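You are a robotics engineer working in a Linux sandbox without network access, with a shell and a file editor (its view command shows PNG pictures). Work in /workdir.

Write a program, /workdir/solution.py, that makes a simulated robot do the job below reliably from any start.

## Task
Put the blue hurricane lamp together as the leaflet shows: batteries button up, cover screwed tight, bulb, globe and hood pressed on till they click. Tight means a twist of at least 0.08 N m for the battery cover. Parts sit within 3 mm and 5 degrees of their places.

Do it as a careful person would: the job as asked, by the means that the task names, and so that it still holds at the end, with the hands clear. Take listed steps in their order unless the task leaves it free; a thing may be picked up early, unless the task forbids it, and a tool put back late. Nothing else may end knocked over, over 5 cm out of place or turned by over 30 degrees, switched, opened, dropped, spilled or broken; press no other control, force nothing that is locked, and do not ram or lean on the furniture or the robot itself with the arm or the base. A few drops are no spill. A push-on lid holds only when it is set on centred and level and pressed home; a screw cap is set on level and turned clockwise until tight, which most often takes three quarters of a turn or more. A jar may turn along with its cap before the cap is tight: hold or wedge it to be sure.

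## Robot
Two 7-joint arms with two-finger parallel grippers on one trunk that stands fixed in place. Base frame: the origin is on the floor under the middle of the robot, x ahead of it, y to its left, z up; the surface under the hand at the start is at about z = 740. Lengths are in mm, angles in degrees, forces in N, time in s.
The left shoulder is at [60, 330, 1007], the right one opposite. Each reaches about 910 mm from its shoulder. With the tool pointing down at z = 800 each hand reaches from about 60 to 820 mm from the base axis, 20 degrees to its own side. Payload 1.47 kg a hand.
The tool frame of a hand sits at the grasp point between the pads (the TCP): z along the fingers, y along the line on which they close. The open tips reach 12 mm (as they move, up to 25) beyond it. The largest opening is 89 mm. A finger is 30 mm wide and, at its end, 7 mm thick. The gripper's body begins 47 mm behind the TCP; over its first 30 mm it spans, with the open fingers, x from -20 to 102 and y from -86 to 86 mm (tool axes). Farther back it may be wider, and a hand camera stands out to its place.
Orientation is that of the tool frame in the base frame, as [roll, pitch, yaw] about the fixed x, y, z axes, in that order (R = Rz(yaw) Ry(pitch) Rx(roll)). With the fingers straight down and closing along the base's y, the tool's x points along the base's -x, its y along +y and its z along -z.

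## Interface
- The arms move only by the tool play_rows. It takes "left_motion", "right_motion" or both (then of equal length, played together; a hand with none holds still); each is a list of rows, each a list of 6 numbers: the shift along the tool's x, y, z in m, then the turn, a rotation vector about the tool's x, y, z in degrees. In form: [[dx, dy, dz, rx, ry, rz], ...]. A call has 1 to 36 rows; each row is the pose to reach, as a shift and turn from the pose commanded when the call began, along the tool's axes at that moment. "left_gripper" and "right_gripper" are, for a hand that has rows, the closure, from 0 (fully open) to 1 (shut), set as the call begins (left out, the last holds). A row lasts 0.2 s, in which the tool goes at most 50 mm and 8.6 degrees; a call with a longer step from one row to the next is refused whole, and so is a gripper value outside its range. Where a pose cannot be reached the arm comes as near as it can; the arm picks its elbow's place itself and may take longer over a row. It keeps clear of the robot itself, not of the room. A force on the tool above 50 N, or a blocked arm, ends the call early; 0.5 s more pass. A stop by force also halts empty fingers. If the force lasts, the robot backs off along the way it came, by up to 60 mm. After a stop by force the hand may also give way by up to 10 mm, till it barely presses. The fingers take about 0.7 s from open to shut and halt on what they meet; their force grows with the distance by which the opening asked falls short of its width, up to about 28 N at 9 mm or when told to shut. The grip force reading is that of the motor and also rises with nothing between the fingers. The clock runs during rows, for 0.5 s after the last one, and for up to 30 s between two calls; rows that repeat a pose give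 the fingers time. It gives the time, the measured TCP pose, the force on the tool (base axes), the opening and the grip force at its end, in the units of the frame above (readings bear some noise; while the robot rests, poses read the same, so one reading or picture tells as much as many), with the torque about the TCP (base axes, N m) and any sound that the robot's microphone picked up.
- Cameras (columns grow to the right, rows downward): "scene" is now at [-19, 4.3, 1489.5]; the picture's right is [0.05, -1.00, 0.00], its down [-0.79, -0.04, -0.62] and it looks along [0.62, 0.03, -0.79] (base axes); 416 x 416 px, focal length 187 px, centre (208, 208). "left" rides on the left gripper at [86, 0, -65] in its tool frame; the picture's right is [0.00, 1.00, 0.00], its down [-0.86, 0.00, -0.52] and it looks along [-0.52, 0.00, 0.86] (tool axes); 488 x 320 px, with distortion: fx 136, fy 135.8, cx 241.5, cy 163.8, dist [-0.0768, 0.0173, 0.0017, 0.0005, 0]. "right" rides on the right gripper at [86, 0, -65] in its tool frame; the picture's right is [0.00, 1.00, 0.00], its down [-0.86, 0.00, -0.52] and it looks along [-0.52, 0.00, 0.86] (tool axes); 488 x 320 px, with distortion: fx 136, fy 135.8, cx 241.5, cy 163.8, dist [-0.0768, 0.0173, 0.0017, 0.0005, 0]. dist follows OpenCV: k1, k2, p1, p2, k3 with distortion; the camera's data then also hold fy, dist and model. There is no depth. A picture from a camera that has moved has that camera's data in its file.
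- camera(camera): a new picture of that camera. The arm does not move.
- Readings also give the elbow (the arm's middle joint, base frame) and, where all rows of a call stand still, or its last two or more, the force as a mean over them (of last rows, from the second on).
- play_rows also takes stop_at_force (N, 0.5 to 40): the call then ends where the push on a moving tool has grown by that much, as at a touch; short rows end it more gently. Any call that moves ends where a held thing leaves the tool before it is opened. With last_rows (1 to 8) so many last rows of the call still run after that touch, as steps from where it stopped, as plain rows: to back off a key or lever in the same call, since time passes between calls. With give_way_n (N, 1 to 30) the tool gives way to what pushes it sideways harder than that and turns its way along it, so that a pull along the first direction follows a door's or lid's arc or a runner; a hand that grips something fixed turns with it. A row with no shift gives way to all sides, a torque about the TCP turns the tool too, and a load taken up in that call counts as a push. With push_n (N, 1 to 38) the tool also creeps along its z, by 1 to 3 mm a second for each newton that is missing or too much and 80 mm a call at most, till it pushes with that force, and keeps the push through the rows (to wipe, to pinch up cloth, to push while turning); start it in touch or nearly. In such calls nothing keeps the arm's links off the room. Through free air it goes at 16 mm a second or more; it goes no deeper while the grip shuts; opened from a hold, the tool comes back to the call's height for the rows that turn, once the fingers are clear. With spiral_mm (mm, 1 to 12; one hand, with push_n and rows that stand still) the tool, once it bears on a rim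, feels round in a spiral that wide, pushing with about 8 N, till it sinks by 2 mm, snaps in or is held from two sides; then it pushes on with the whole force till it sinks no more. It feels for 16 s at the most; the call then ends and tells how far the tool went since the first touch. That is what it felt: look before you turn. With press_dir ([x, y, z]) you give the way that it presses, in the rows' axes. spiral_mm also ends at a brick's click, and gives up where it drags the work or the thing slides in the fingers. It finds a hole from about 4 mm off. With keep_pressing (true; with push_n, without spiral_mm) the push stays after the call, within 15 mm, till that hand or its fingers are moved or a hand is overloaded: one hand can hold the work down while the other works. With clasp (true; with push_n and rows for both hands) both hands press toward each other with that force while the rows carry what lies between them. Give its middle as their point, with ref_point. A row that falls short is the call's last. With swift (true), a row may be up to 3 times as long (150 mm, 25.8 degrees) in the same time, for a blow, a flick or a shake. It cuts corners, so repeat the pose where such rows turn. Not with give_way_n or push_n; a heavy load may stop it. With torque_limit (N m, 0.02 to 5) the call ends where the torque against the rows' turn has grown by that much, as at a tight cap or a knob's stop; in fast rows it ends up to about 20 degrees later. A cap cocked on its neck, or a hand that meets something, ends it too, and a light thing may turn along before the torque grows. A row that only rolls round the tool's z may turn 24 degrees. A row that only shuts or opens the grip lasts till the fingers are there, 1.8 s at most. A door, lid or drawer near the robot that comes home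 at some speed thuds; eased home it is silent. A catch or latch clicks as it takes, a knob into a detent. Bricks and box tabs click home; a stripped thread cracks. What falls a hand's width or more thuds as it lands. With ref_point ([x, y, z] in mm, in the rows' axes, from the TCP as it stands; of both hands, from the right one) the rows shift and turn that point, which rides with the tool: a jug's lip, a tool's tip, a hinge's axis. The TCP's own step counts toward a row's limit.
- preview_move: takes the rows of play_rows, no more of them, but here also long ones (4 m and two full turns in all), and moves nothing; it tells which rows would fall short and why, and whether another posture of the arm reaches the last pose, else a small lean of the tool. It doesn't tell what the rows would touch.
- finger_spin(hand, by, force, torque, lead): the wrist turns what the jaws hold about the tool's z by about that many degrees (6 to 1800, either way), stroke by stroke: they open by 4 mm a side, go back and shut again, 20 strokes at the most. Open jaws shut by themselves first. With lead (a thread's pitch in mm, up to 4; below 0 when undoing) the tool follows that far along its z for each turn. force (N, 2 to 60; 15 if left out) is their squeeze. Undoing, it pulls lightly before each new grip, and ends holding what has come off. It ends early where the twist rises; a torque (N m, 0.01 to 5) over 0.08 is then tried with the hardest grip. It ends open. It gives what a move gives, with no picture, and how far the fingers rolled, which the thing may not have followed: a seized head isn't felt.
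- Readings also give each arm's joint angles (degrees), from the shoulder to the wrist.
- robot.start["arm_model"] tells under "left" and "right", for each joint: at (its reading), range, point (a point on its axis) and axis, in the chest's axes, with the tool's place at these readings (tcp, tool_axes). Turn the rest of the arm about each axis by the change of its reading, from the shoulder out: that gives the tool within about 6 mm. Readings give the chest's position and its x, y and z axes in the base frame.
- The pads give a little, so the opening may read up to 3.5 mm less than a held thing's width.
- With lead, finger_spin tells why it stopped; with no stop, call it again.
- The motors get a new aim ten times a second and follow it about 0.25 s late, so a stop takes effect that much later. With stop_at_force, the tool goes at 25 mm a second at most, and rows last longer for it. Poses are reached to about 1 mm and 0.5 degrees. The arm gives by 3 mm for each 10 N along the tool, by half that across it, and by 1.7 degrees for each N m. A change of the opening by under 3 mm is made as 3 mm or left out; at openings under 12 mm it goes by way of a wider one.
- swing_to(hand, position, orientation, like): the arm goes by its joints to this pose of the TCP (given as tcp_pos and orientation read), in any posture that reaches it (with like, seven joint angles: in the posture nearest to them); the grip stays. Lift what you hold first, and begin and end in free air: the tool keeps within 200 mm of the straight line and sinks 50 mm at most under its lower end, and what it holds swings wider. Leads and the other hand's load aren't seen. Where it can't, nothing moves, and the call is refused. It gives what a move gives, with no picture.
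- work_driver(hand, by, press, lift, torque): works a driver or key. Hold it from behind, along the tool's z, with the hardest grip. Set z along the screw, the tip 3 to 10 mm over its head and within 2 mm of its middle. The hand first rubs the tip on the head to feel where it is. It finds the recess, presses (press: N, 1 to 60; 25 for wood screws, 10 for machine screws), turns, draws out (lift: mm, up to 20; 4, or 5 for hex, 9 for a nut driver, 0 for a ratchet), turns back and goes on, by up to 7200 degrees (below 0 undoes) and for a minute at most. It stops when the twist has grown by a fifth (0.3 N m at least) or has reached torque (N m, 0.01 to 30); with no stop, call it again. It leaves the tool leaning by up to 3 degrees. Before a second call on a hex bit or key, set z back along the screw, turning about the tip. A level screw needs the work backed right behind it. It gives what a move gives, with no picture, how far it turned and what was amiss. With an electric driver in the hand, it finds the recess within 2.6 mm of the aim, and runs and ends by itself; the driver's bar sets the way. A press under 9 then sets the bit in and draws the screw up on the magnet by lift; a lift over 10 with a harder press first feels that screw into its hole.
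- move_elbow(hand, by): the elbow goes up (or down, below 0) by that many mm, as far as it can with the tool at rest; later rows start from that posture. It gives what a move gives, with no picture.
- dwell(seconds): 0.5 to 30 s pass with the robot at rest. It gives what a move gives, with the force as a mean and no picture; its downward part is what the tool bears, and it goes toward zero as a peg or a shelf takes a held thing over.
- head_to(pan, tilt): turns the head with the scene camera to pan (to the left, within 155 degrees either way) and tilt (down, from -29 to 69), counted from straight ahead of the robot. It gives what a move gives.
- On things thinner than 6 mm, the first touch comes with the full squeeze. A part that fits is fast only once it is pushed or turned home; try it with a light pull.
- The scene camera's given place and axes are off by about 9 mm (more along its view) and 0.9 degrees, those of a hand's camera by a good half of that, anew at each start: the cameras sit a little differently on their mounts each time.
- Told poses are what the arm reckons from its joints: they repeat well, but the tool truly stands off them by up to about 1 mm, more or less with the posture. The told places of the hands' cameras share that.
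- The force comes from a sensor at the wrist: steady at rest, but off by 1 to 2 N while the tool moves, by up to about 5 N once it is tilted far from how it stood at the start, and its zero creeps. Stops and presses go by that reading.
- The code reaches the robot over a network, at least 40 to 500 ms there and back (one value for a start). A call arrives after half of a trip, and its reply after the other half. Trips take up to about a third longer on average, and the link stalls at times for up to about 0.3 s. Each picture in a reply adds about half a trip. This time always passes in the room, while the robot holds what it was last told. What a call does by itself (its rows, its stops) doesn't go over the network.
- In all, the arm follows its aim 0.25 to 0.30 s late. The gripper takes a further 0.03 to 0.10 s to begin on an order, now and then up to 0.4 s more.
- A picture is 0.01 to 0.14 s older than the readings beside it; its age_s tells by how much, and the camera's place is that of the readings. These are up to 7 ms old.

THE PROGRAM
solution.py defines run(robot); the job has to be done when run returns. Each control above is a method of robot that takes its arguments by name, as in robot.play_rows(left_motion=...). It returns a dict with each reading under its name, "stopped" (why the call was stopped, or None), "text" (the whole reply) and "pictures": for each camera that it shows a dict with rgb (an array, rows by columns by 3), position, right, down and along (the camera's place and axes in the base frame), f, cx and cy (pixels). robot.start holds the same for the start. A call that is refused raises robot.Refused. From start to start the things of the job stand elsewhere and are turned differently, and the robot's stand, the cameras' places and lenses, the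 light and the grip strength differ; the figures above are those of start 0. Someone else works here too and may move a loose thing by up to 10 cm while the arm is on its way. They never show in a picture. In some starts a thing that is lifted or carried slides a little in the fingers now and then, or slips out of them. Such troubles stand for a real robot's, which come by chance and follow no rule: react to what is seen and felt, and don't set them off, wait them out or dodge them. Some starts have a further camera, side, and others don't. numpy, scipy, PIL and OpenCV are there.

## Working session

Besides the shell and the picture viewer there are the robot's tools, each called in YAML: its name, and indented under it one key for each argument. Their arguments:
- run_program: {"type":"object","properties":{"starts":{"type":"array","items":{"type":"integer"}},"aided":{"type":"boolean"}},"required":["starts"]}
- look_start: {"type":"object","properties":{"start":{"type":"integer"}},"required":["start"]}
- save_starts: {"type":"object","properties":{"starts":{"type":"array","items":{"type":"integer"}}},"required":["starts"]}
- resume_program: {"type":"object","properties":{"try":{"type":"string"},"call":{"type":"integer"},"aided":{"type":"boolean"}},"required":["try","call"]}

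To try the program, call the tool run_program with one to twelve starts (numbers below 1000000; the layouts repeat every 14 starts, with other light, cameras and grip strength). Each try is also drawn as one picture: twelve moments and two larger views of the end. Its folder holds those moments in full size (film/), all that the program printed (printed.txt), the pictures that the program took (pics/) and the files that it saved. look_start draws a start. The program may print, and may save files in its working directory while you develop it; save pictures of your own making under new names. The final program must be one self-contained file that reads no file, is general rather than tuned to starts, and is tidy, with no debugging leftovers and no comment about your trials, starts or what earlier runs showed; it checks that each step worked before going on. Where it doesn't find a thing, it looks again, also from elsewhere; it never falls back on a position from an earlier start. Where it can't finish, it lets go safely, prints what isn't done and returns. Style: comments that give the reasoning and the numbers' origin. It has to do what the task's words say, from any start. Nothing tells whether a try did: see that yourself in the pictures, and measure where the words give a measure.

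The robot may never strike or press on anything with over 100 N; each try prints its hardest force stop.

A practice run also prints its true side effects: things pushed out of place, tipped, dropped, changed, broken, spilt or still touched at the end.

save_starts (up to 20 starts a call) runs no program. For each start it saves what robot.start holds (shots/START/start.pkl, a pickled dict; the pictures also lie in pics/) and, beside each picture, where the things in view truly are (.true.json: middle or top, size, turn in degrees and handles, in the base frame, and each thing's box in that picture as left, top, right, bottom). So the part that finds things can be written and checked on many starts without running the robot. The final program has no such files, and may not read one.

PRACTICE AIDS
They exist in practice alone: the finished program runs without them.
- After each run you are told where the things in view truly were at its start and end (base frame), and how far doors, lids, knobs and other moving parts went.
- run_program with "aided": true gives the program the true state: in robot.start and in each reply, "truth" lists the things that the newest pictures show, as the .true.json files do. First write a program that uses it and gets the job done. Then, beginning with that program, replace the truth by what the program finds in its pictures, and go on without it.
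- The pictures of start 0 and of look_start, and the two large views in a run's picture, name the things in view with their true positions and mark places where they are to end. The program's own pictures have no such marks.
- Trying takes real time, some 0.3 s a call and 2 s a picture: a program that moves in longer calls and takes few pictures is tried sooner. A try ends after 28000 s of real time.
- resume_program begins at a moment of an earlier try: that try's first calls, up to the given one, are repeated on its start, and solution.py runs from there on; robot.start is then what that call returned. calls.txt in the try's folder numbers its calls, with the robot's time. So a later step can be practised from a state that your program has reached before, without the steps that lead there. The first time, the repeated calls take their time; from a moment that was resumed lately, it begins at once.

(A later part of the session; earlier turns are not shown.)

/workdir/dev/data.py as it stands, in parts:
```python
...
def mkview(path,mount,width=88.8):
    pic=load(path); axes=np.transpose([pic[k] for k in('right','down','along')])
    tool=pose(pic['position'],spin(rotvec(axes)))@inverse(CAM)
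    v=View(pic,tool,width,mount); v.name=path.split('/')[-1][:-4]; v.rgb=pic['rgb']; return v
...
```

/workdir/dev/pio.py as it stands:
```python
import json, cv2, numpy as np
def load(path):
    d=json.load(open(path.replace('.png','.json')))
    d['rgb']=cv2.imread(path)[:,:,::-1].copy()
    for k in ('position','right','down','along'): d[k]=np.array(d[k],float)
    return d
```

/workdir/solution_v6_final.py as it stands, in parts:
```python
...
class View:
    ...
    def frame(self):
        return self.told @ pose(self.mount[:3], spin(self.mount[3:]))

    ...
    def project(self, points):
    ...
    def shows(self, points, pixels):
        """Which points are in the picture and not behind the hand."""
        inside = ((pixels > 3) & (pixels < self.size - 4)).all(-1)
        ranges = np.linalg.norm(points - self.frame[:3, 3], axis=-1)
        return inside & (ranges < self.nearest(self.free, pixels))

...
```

View /tmp/m.png

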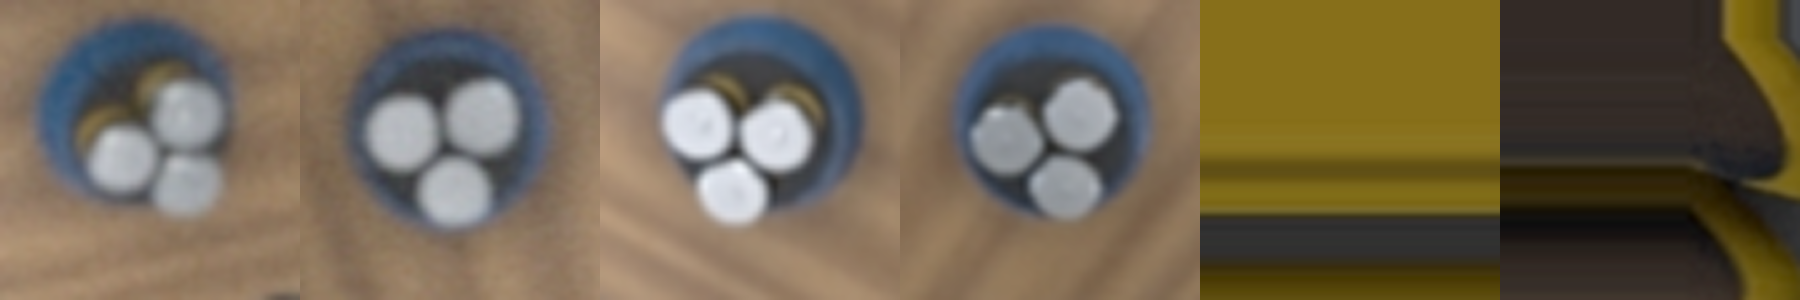

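run_program:
  starts: [85084,85085,85086,85087,85088,85089,85090,85091,85092,85093,85094,85095]

```text
start 85084: the program ran to its end; ended at 567 s after 298 calls; force stops 0; side effects: none; picture: runs/064_start85084/film.png
truly, at the start (base frame, mm): lamp base middle [512.0, 67.0, 760.0], turned -127.0 degrees; yellow battery middle [502.0, 263.0, 770.0], turned 163.0 degrees; yellow battery middle [634.0, 71.0, 770.0], turned 42.0 degrees; yellow battery middle [711.0, 259.0, 770.0], turned 58.0 degrees; battery cover middle [572.0, -114.0, 773.0], turned 25.0 degrees; lamp bulb middle [821.0, 338.0, 751.0], turned -9.0 degrees; lamp globe middle [729.0, 134.0, 769.0], turned 40.0 degrees; lamp hood middle [777.0, -90.0, 763.0], turned 11.0 degrees
truly, at the end (base frame, mm): lamp base middle [511.0, 67.0, 760.0], turned -139.0 degrees; battery cover middle [511.0, 67.0, 803.0], turned 35.0 degrees; lamp globe middle [511.0, 67.0, 856.0], turned 141.0 degrees; lamp hood middle [511.0, 67.0, 914.0], turned 32.0 degrees
Setback: the battery is no longer where it was.
The lamp is put together.

start 85085: the program ran to its end; ended at 414 s after 225 calls; force stops 0; side effects: none; picture: runs/064_start85085/film.png
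truly, at the start (base frame, mm): lamp base middle [392.0, 124.0, 760.0], turned 100.0 degrees; yellow battery middle [667.0, 170.0, 770.0], turned -51.0 degrees; yellow battery middle [596.0, 53.0, 770.0], turned 1.0 degrees; yellow battery middle [390.0, 244.0, 770.0], turned 104.0 degrees; battery cover middle [458.0, -24.0, 773.0], turned -145.0 degrees; lamp bulb middle [715.0, -160.0, 751.0], turned -41.0 degrees; lamp globe middle [662.0, 326.0, 769.0], turned -165.0 degrees; lamp hood middle [622.0, -57.0, 763.0], turned 25.0 degrees
truly, at the end (base frame, mm): lamp base middle [392.0, 124.0, 760.0], turned 91.0 degrees; battery cover middle [392.0, 124.0, 803.0], turned -125.0 degrees; lamp bulb middle [392.0, 124.0, 850.0], turned 161.0 degrees; lamp globe middle [392.0, 124.0, 856.0], turned -90.0 degrees; lamp hood middle [392.0, 124.0, 914.0], turned 53.0 degrees; driftwood stick middle [590.0, 505.0, 747.0], turned 1.0 degrees; driftwood stick middle [600.0, 565.0, 747.0], turned -2.0 degrees; driftwood stick middle [620.0, 625.0, 747.0], turned -2.0 degrees
The lamp is put together.

start 85086: the program ran to its end; ended at 466 s after 249 calls; force stops 0; side effects: none; picture: runs/064_start85086/film.png
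truly, at the start (base frame, mm): lamp base middle [562.0, 77.0, 760.0], turned -18.0 degrees; yellow battery middle [408.0, 273.0, 770.0], turned 144.0 degrees; yellow battery middle [598.0, 328.0, 770.0], turned 155.0 degrees; yellow battery middle [614.0, 202.0, 770.0], turned 41.0 degrees; battery cover middle [430.0, -75.0, 773.0], turned -37.0 degrees; lamp bulb middle [762.0, -113.0, 751.0], turned -31.0 degrees; lamp globe middle [415.0, 155.0, 769.0], turned 134.0 degrees; lamp hood middle [622.0, -88.0, 763.0], turned 2.0 degrees
truly, at the end (base frame, mm): lamp base middle [564.0, 80.0, 760.0], turned -33.0 degrees; yellow battery middle [575.0, 98.0, 777.0], turned -143.0 degrees; yellow battery middle [542.0, 81.0, 777.0], turned 151.0 degrees; yellow battery middle [573.0, 61.0, 777.0], turned -22.0 degrees; battery cover middle [564.0, 80.0, 803.0], turned -16.0 degrees; lamp globe middle [564.0, 80.0, 856.0], turned -75.0 degrees; lamp hood middle [564.0, 80.0, 914.0], turned 16.0 degrees; driftwood stick middle [590.0, 505.0, 747.0], turned 1.0 degrees; driftwood stick middle [600.0, 565.0, 747.0], turned -2.0 degrees; driftwood stick middle [620.0, 625.0, 747.0], turned -2.0 degrees
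The lamp is put together.

start 85087: the program ran to its end; ended at 506 s after 217 calls; force stops 0; side effects: none; picture: runs/064_start85087/film.png
truly, at the start (base frame, mm): lamp base middle [557.0, 128.0, 760.0], turned 35.0 degrees; yellow battery middle [387.0, 139.0, 770.0], turned 5.0 degrees; yellow battery middle [578.0, 260.0, 770.0], turned 104.0 degrees; yellow battery middle [466.0, 317.0, 770.0], turned -146.0 degrees; battery cover middle [409.0, -51.0, 773.0], turned -26.0 degrees; lamp bulb middle [546.0, -48.0, 751.0], turned -9.0 degrees; lamp globe middle [727.0, 249.0, 769.0], turned -27.0 degrees; lamp hood middle [719.0, -89.0, 763.0], turned 179.0 degrees; driftwood stick middle [590.0, 505.0, 747.0], turned 1.0 degrees; driftwood stick middle [600.0, 565.0, 747.0], turned -2.0 degrees
truly, at the end (base frame, mm): lamp base middle [556.0, 129.0, 760.0], turned 22.0 degrees; battery cover middle [556.0, 129.0, 803.0], turned -5.0 degrees; lamp bulb middle [556.0, 129.0, 850.0], turned 81.0 degrees; lamp globe middle [556.0, 129.0, 856.0], turned -160.0 degrees; lamp hood middle [556.0, 129.0, 914.0], turned -158.0 degrees; driftwood stick middle [590.0, 505.0, 747.0], turned 1.0 degrees; driftwood stick middle [600.0, 565.0, 747.0], turned -2.0 degrees; driftwood stick middle [620.0, 625.0, 747.0], turned -2.0 degrees
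The lamp is put together.

start 85088: the program ran to its end; ended at 397 s after 220 calls; force stops 0; side effects: none; picture: runs/064_start85088/film.png
truly, at the start (base frame, mm): lamp base middle [580.0, 66.0, 760.0], turned 83.0 degrees; yellow battery middle [453.0, 61.0, 770.0], turned 54.0 degrees; yellow battery middle [473.0, 208.0, 770.0], turned 161.0 degrees; yellow battery middle [557.0, 217.0, 770.0], turned 2.0 degrees; battery cover middle [441.0, -100.0, 773.0], turned -134.0 degrees; lamp bulb middle [689.0, -47.0, 751.0], turned -81.0 degrees; lamp globe middle [676.0, 239.0, 782.0], turned -28.0 degrees; lamp hood middle [637.0, -135.0, 763.0], turned -27.0 degrees; driftwood stick middle [590.0, 505.0, 747.0], turned 1.0 degrees; driftwood stick middle [600.0, 565.0, 747.0], turned -2.0 degrees; driftwood stick middle [620.0, 625.0, 747.0], turned -2.0 degrees
truly, at the end (base frame, mm): lamp base middle [581.0, 69.0, 760.0], turned 72.0 degrees; battery cover middle [581.0, 69.0, 803.0], turned -110.0 degrees; lamp bulb middle [581.0, 69.0, 850.0], turned -139.0 degrees; lamp globe middle [581.0, 69.0, 856.0], turned -35.0 degrees; lamp hood middle [581.0, 69.0, 914.0], turned -5.0 degrees; driftwood stick middle [590.0, 505.0, 747.0], turned 1.0 degrees; driftwood stick middle [600.0, 565.0, 747.0], turned -2.0 degrees; driftwood stick middle [620.0, 625.0, 747.0], turned -2.0 degrees
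The lamp is put together.

start 85089: the program ran to its end; ended at 658 s after 295 calls; force stops 0; side effects: none; picture: runs/064_start85089/film.png
truly, at the start (base frame, mm): lamp base middle [509.0, 51.0, 760.0], turned -25.0 degrees; yellow battery middle [717.0, 118.0, 770.0], turned 12.0 degrees; yellow battery middle [543.0, 248.0, 770.0], turned 82.0 degrees; yellow battery middle [642.0, 116.0, 770.0], turned -155.0 degrees; battery cover middle [491.0, -123.0, 773.0], turned 51.0 degrees; lamp bulb middle [785.0, 118.0, 751.0], turned -138.0 degrees; lamp globe middle [647.0, 270.0, 769.0], turned 35.0 degrees; lamp hood middle [701.0, -89.0, 763.0], turned 33.0 degrees; driftwood stick middle [640.0, 505.0, 747.0], turned 1.0 degrees; driftwood stick middle [650.0, 565.0, 747.0], turned -2.0 degrees
truly, at the end (base frame, mm): lamp base middle [506.0, 54.0, 760.0], turned -40.0 degrees; yellow battery middle [520.0, 70.0, 777.0], turned -103.0 degrees; yellow battery middle [514.0, 32.0, 777.0], turned 28.0 degrees; yellow battery middle [485.0, 58.0, 777.0], turned -173.0 degrees; battery cover middle [506.0, 54.0, 803.0], turned 48.0 degrees; lamp bulb middle [506.0, 54.0, 850.0], turned 103.0 degrees; lamp globe middle [506.0, 54.0, 856.0], turned -112.0 degrees; lamp hood middle [506.0, 54.0, 914.0], turned 68.0 degrees; driftwood stick middle [640.0, 505.0, 747.0], turned 1.0 degrees; driftwood stick middle [650.0, 565.0, 747.0], turned -2.0 degrees
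Setback: the battery has slipped out of the left hand.
The lamp is put together.

start 85090: the program ran to its end; ended at 503 s after 241 calls; force stops 0; side effects: none; picture: runs/064_start85090/film.png
truly, at the start (base frame, mm): lamp base middle [536.0, 85.0, 760.0], turned 109.0 degrees; yellow battery middle [565.0, 371.0, 770.0], turned 157.0 degrees; yellow battery middle [485.0, 270.0, 770.0], turned -41.0 degrees; yellow battery middle [583.0, 240.0, 770.0], turned -102.0 degrees; battery cover middle [565.0, -103.0, 773.0], turned 64.0 degrees; lamp bulb middle [742.0, 36.0, 751.0], turned -49.0 degrees; lamp globe middle [703.0, 250.0, 769.0], turned -33.0 degrees; lamp hood middle [707.0, -86.0, 763.0], turned 49.0 degrees; bulb holder middle [680.0, 40.0, 748.0], turned -90.0 degrees
truly, at the end (base frame, mm): lamp base middle [536.0, 89.0, 760.0], turned 94.0 degrees; yellow battery middle [548.0, 71.0, 777.0], turned 91.0 degrees; yellow battery middle [545.0, 109.0, 777.0], turned -127.0 degrees; yellow battery middle [514.0, 88.0, 777.0], turned -82.0 degrees; battery cover middle [536.0, 89.0, 803.0], turned 44.0 degrees; lamp bulb middle [536.0, 89.0, 850.0], turned -80.0 degrees; lamp globe middle [536.0, 89.0, 856.0], turned -116.0 degrees; lamp hood middle [536.0, 89.0, 914.0], turned 73.0 degrees; driftwood stick middle [590.0, 505.0, 747.0], turned 1.0 degrees; driftwood stick middle [600.0, 565.0, 747.0], turned -2.0 degrees; driftwood stick middle [620.0, 625.0, 747.0], turned -2.0 degrees
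The lamp is put together.

start 85091: the program ran to its end; ended at 689 s after 336 calls; force stops 0; side effects: none; picture: runs/064_start85091/film.png
truly, at the start (base frame, mm): lamp base middle [556.0, 117.0, 760.0], turned 12.0 degrees; yellow battery middle [397.0, 104.0, 770.0], turned 157.0 degrees; yellow battery middle [751.0, 33.0, 770.0], turned -25.0 degrees; yellow battery middle [559.0, 233.0, 770.0], turned -14.0 degrees; battery cover middle [468.0, -105.0, 773.0], turned 106.0 degrees; lamp bulb middle [671.0, 220.0, 751.0], turned -85.0 degrees; lamp globe middle [707.0, 304.0, 769.0], turned -128.0 degrees; lamp hood middle [668.0, -124.0, 763.0], turned -47.0 degrees; driftwood stick middle [590.0, 505.0, 747.0], turned 1.0 degrees
truly, at the end (base frame, mm): lamp base middle [556.0, 119.0, 760.0], turned -1.0 degrees; battery cover middle [556.0, 119.0, 803.0], turned 168.0 degrees; lamp bulb middle [556.0, 119.0, 850.0], turned 65.0 degrees; lamp globe middle [556.0, 119.0, 856.0], turned 85.0 degrees; lamp hood middle [556.0, 119.0, 914.0], turned -14.0 degrees; driftwood stick middle [590.0, 505.0, 747.0], turned 1.0 degrees; driftwood stick middle [600.0, 565.0, 747.0], turned -2.0 degrees; driftwood stick middle [620.0, 625.0, 747.0], turned -2.0 degrees
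Setback: the battery has slipped out of the left hand.
Setback: the cover is no longer where it was.
The lamp is put together.

start 85092: the program ran to its end; ended at 449 s after 232 calls; force stops 0; side effects: none; picture: runs/064_start85092/film.png
truly, at the start (base frame, mm): lamp base middle [535.0, 66.0, 760.0], turned -145.0 degrees; yellow battery middle [353.0, 275.0, 770.0], turned -63.0 degrees; yellow battery middle [627.0, 339.0, 770.0], turned -43.0 degrees; yellow battery middle [489.0, 260.0, 770.0], turned 31.0 degrees; battery cover middle [468.0, -112.0, 773.0], turned -151.0 degrees; lamp bulb middle [423.0, 132.0, 751.0], turned -55.0 degrees; lamp globe middle [590.0, 216.0, 769.0], turned 7.0 degrees; lamp hood middle [671.0, -108.0, 763.0], turned 119.0 degrees; bulb holder middle [680.0, 40.0, 748.0], turned -90.0 degrees
truly, at the end (base frame, mm): lamp base middle [536.0, 68.0, 760.0], turned -155.0 degrees; yellow battery middle [549.0, 85.0, 777.0], turned -115.0 degrees; yellow battery middle [515.0, 70.0, 777.0], turned -48.0 degrees; yellow battery middle [546.0, 47.0, 777.0], turned -19.0 degrees; battery cover middle [536.0, 68.0, 803.0], turned -146.0 degrees; lamp bulb middle [536.0, 68.0, 850.0], turned 144.0 degrees; lamp globe middle [536.0, 68.0, 856.0], turned 84.0 degrees; lamp hood middle [536.0, 68.0, 914.0], turned 142.0 degrees; driftwood stick middle [590.0, 505.0, 747.0], turned 1.0 degrees; driftwood stick middle [600.0, 565.0, 747.0], turned -2.0 degrees; driftwood stick middle [620.0, 625.0, 747.0], turned -2.0 degrees
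The lamp is put together.

start 85093: the program ran to its end; ended at 552 s after 280 calls; force stops 0; side effects: none; picture: runs/064_start85093/film.png
truly, at the start (base frame, mm): lamp base middle [514.0, 150.0, 760.0], turned 21.0 degrees; yellow battery middle [802.0, 117.0, 770.0], turned -146.0 degrees; yellow battery middle [665.0, 203.0, 770.0], turned -34.0 degrees; yellow battery middle [594.0, 280.0, 770.0], turned 163.0 degrees; battery cover middle [483.0, -11.0, 773.0], turned -134.0 degrees; lamp bulb middle [781.0, -133.0, 751.0], turned -3.0 degrees; lamp globe middle [646.0, 60.0, 769.0], turned -14.0 degrees; lamp hood middle [628.0, -76.0, 763.0], turned -107.0 degrees; driftwood stick middle [640.0, 505.0, 747.0], turned 1.0 degrees; bulb holder middle [730.0, 40.0, 748.0], turned -90.0 degrees; driftwood stick middle [650.0, 565.0, 747.0], turned -2.0 degrees
truly, at the end (base frame, mm): lamp base middle [514.0, 156.0, 760.0], turned 16.0 degrees; battery cover middle [514.0, 156.0, 803.0], turned -122.0 degrees; lamp bulb middle [514.0, 156.0, 850.0], turned 171.0 degrees; lamp globe middle [514.0, 156.0, 856.0], turned 55.0 degrees; lamp hood middle [514.0, 156.0, 914.0], turned -84.0 degrees; driftwood stick middle [640.0, 505.0, 747.0], turned 1.0 degrees; driftwood stick middle [650.0, 565.0, 747.0], turned -2.0 degrees
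Setback: the battery is no longer where it was.
The lamp is put together.

start 85094: the program ran to its end; ended at 519 s after 232 calls; force stops 0; side effects: none; picture: runs/064_start85094/film.png
truly, at the start (base frame, mm): lamp base middle [732.0, 268.0, 760.0], turned -138.0 degrees; yellow battery middle [558.0, 273.0, 770.0], turned 153.0 degrees; yellow battery middle [707.0, 416.0, 770.0], turned -104.0 degrees; yellow battery middle [415.0, 274.0, 770.0], turned 11.0 degrees; battery cover middle [629.0, 103.0, 773.0], turned 10.0 degrees; lamp bulb middle [516.0, 201.0, 751.0], turned -100.0 degrees; lamp globe middle [501.0, 86.0, 769.0], turned -48.0 degrees; lamp hood middle [747.0, 4.0, 763.0], turned -174.0 degrees; bulb holder middle [730.0, 140.0, 748.0], turned -90.0 degrees; driftwood stick middle [640.0, 605.0, 747.0], turned 1.0 degrees; driftwood stick middle [650.0, 665.0, 747.0], turned -2.0 degrees
truly, at the end (base frame, mm): lamp base middle [732.0, 269.0, 760.0], turned -149.0 degrees; battery cover middle [732.0, 269.0, 803.0], turned -13.0 degrees; lamp globe middle [732.0, 269.0, 856.0], turned -177.0 degrees; lamp hood middle [732.0, 269.0, 914.0], turned -156.0 degrees; driftwood stick middle [640.0, 605.0, 747.0], turned 1.0 degrees
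The lamp is put together.

start 85095: the program ran to its end; ended at 537 s after 266 calls; force stops 0; side effects: none; picture: runs/064_start85095/film.png
truly, at the start (base frame, mm): lamp base middle [466.0, 452.0, 760.0], turned 160.0 degrees; yellow battery middle [607.0, 278.0, 770.0], turned 71.0 degrees; yellow battery middle [703.0, 52.0, 770.0], turned 14.0 degrees; yellow battery middle [419.0, 251.0, 770.0], turned 47.0 degrees; battery cover middle [524.0, 139.0, 773.0], turned -159.0 degrees; lamp bulb middle [793.0, 33.0, 751.0], turned 40.0 degrees; lamp globe middle [742.0, 250.0, 769.0], turned -21.0 degrees; lamp hood middle [606.0, -32.0, 763.0], turned -60.0 degrees; bulb holder middle [730.0, 140.0, 748.0], turned -90.0 degrees
truly, at the end (base frame, mm): lamp base middle [468.0, 453.0, 760.0], turned 144.0 degrees; battery cover middle [468.0, 453.0, 803.0], turned -165.0 degrees; lamp globe middle [468.0, 453.0, 856.0], turned -70.0 degrees; lamp hood middle [468.0, 453.0, 914.0], turned -35.0 degrees; driftwood stick middle [640.0, 605.0, 747.0], turned 1.0 degrees
The lamp is put together.
```

```bash
cd /workdir; cat > dev/t34.py <<'EOF'
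from data import *
T={'063_start74076':(732,269),'063_start74077':(467,456),'063_start74079':(559,104),'063_start74082':(560,80),'064_start85084':(511,67),'064_start85086':(564,80),'064_start85094':(732,269),'064_start85095':(468,453)}
rows=[[],[]]
for r,xy in T.items():
    fs=sorted(glob.glob(f'/workdir/runs/{r}/pics/*.png'))[3:]; p=np.array([*xy,845.])
    vs=[mkview(f,np.zeros(6),33) for f in fs[-9:]]
    ok=[v for v in vs if v.shows(p,v.project(p)) and (p-v.frame[:3,3])@v.frame[:3,2]>0]
    for k,v in enumerate((ok[0],ok[-1])):
        c=v.project(p); R=int(136*75/np.linalg.norm(v.frame[:3,3]-p))+4
        im=cv2.getRectSubPix((255*(v.rgb/255.)**.8).astype(np.uint8)[:,:,::-1].copy(),(2*R,2*R),tuple(map(float,c))); im=cv2.resize(im,(220,220),interpolation=cv2.INTER_CUBIC)
        cv2.putText(im,r[-5:]+' '+v.name,(3,14),0,.45,(0,255,255)); rows[k].append(im)
cv2.imwrite('/tmp/m.png',np.vstack([np.hstack(r) for r in rows]))
EOF
(cd dev && python3 t34.py); cmp solution.py solution_v6_final.py && cmp solution.py runs/064_start85095/solution.py && echo same; grep -nE "^(import|from) |open\(" solution.py; awk 'length>100' solution.py | wc -l; cat runs/06[34]_start*/printed.txt | sort | uniq -c
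```

```text
same
12:import contextlib
13:import functools
14:import itertools
15:from collections import Counter, namedtuple
17:import cv2
18:import numpy as np
19:from scipy import ndimage
20:from scipy.spatial.transform import Rotation
0
      1 Setback: something is in the way of the battery.
      4 Setback: the battery has slipped out of the left hand.
      6 Setback: the battery is no longer where it was.
      1 Setback: the cover has slipped out of the right hand.
      1 Setback: the cover is no longer where it was.
      1 Setback: the globe has slipped out of the right hand.
      1 Setback: the left hand has missed the battery.
      1 Setback: the left hand has missed the bulb.
      1 Setback: the right hand has missed the bulb.
     24 The lamp is put together.
```

View /tmp/m.png

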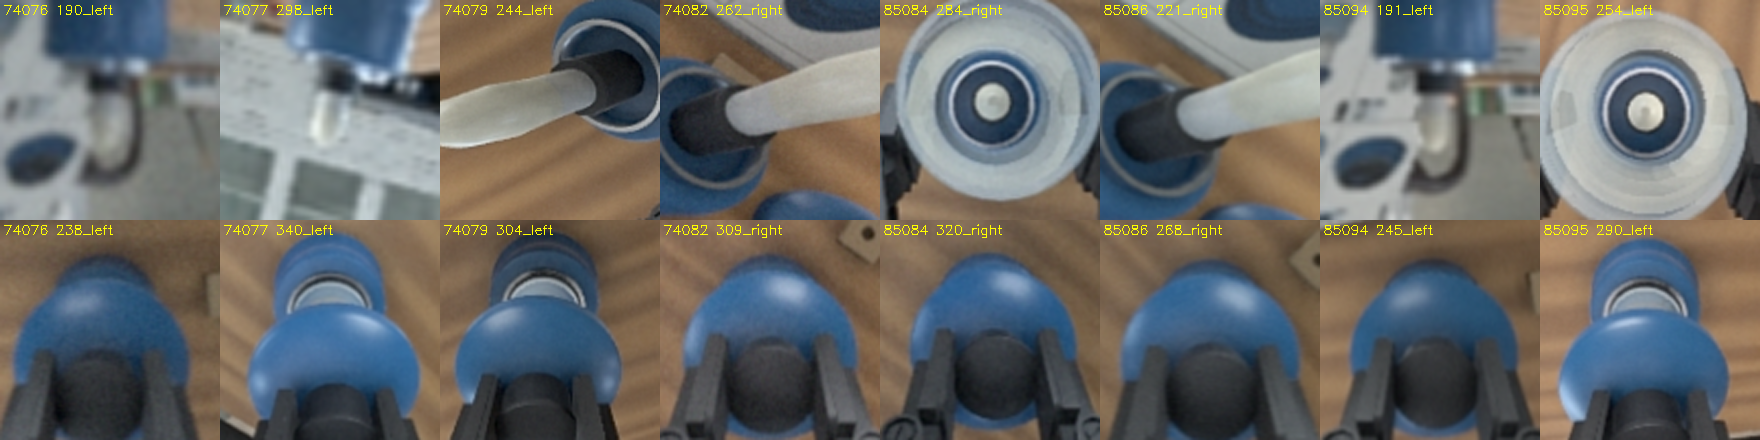

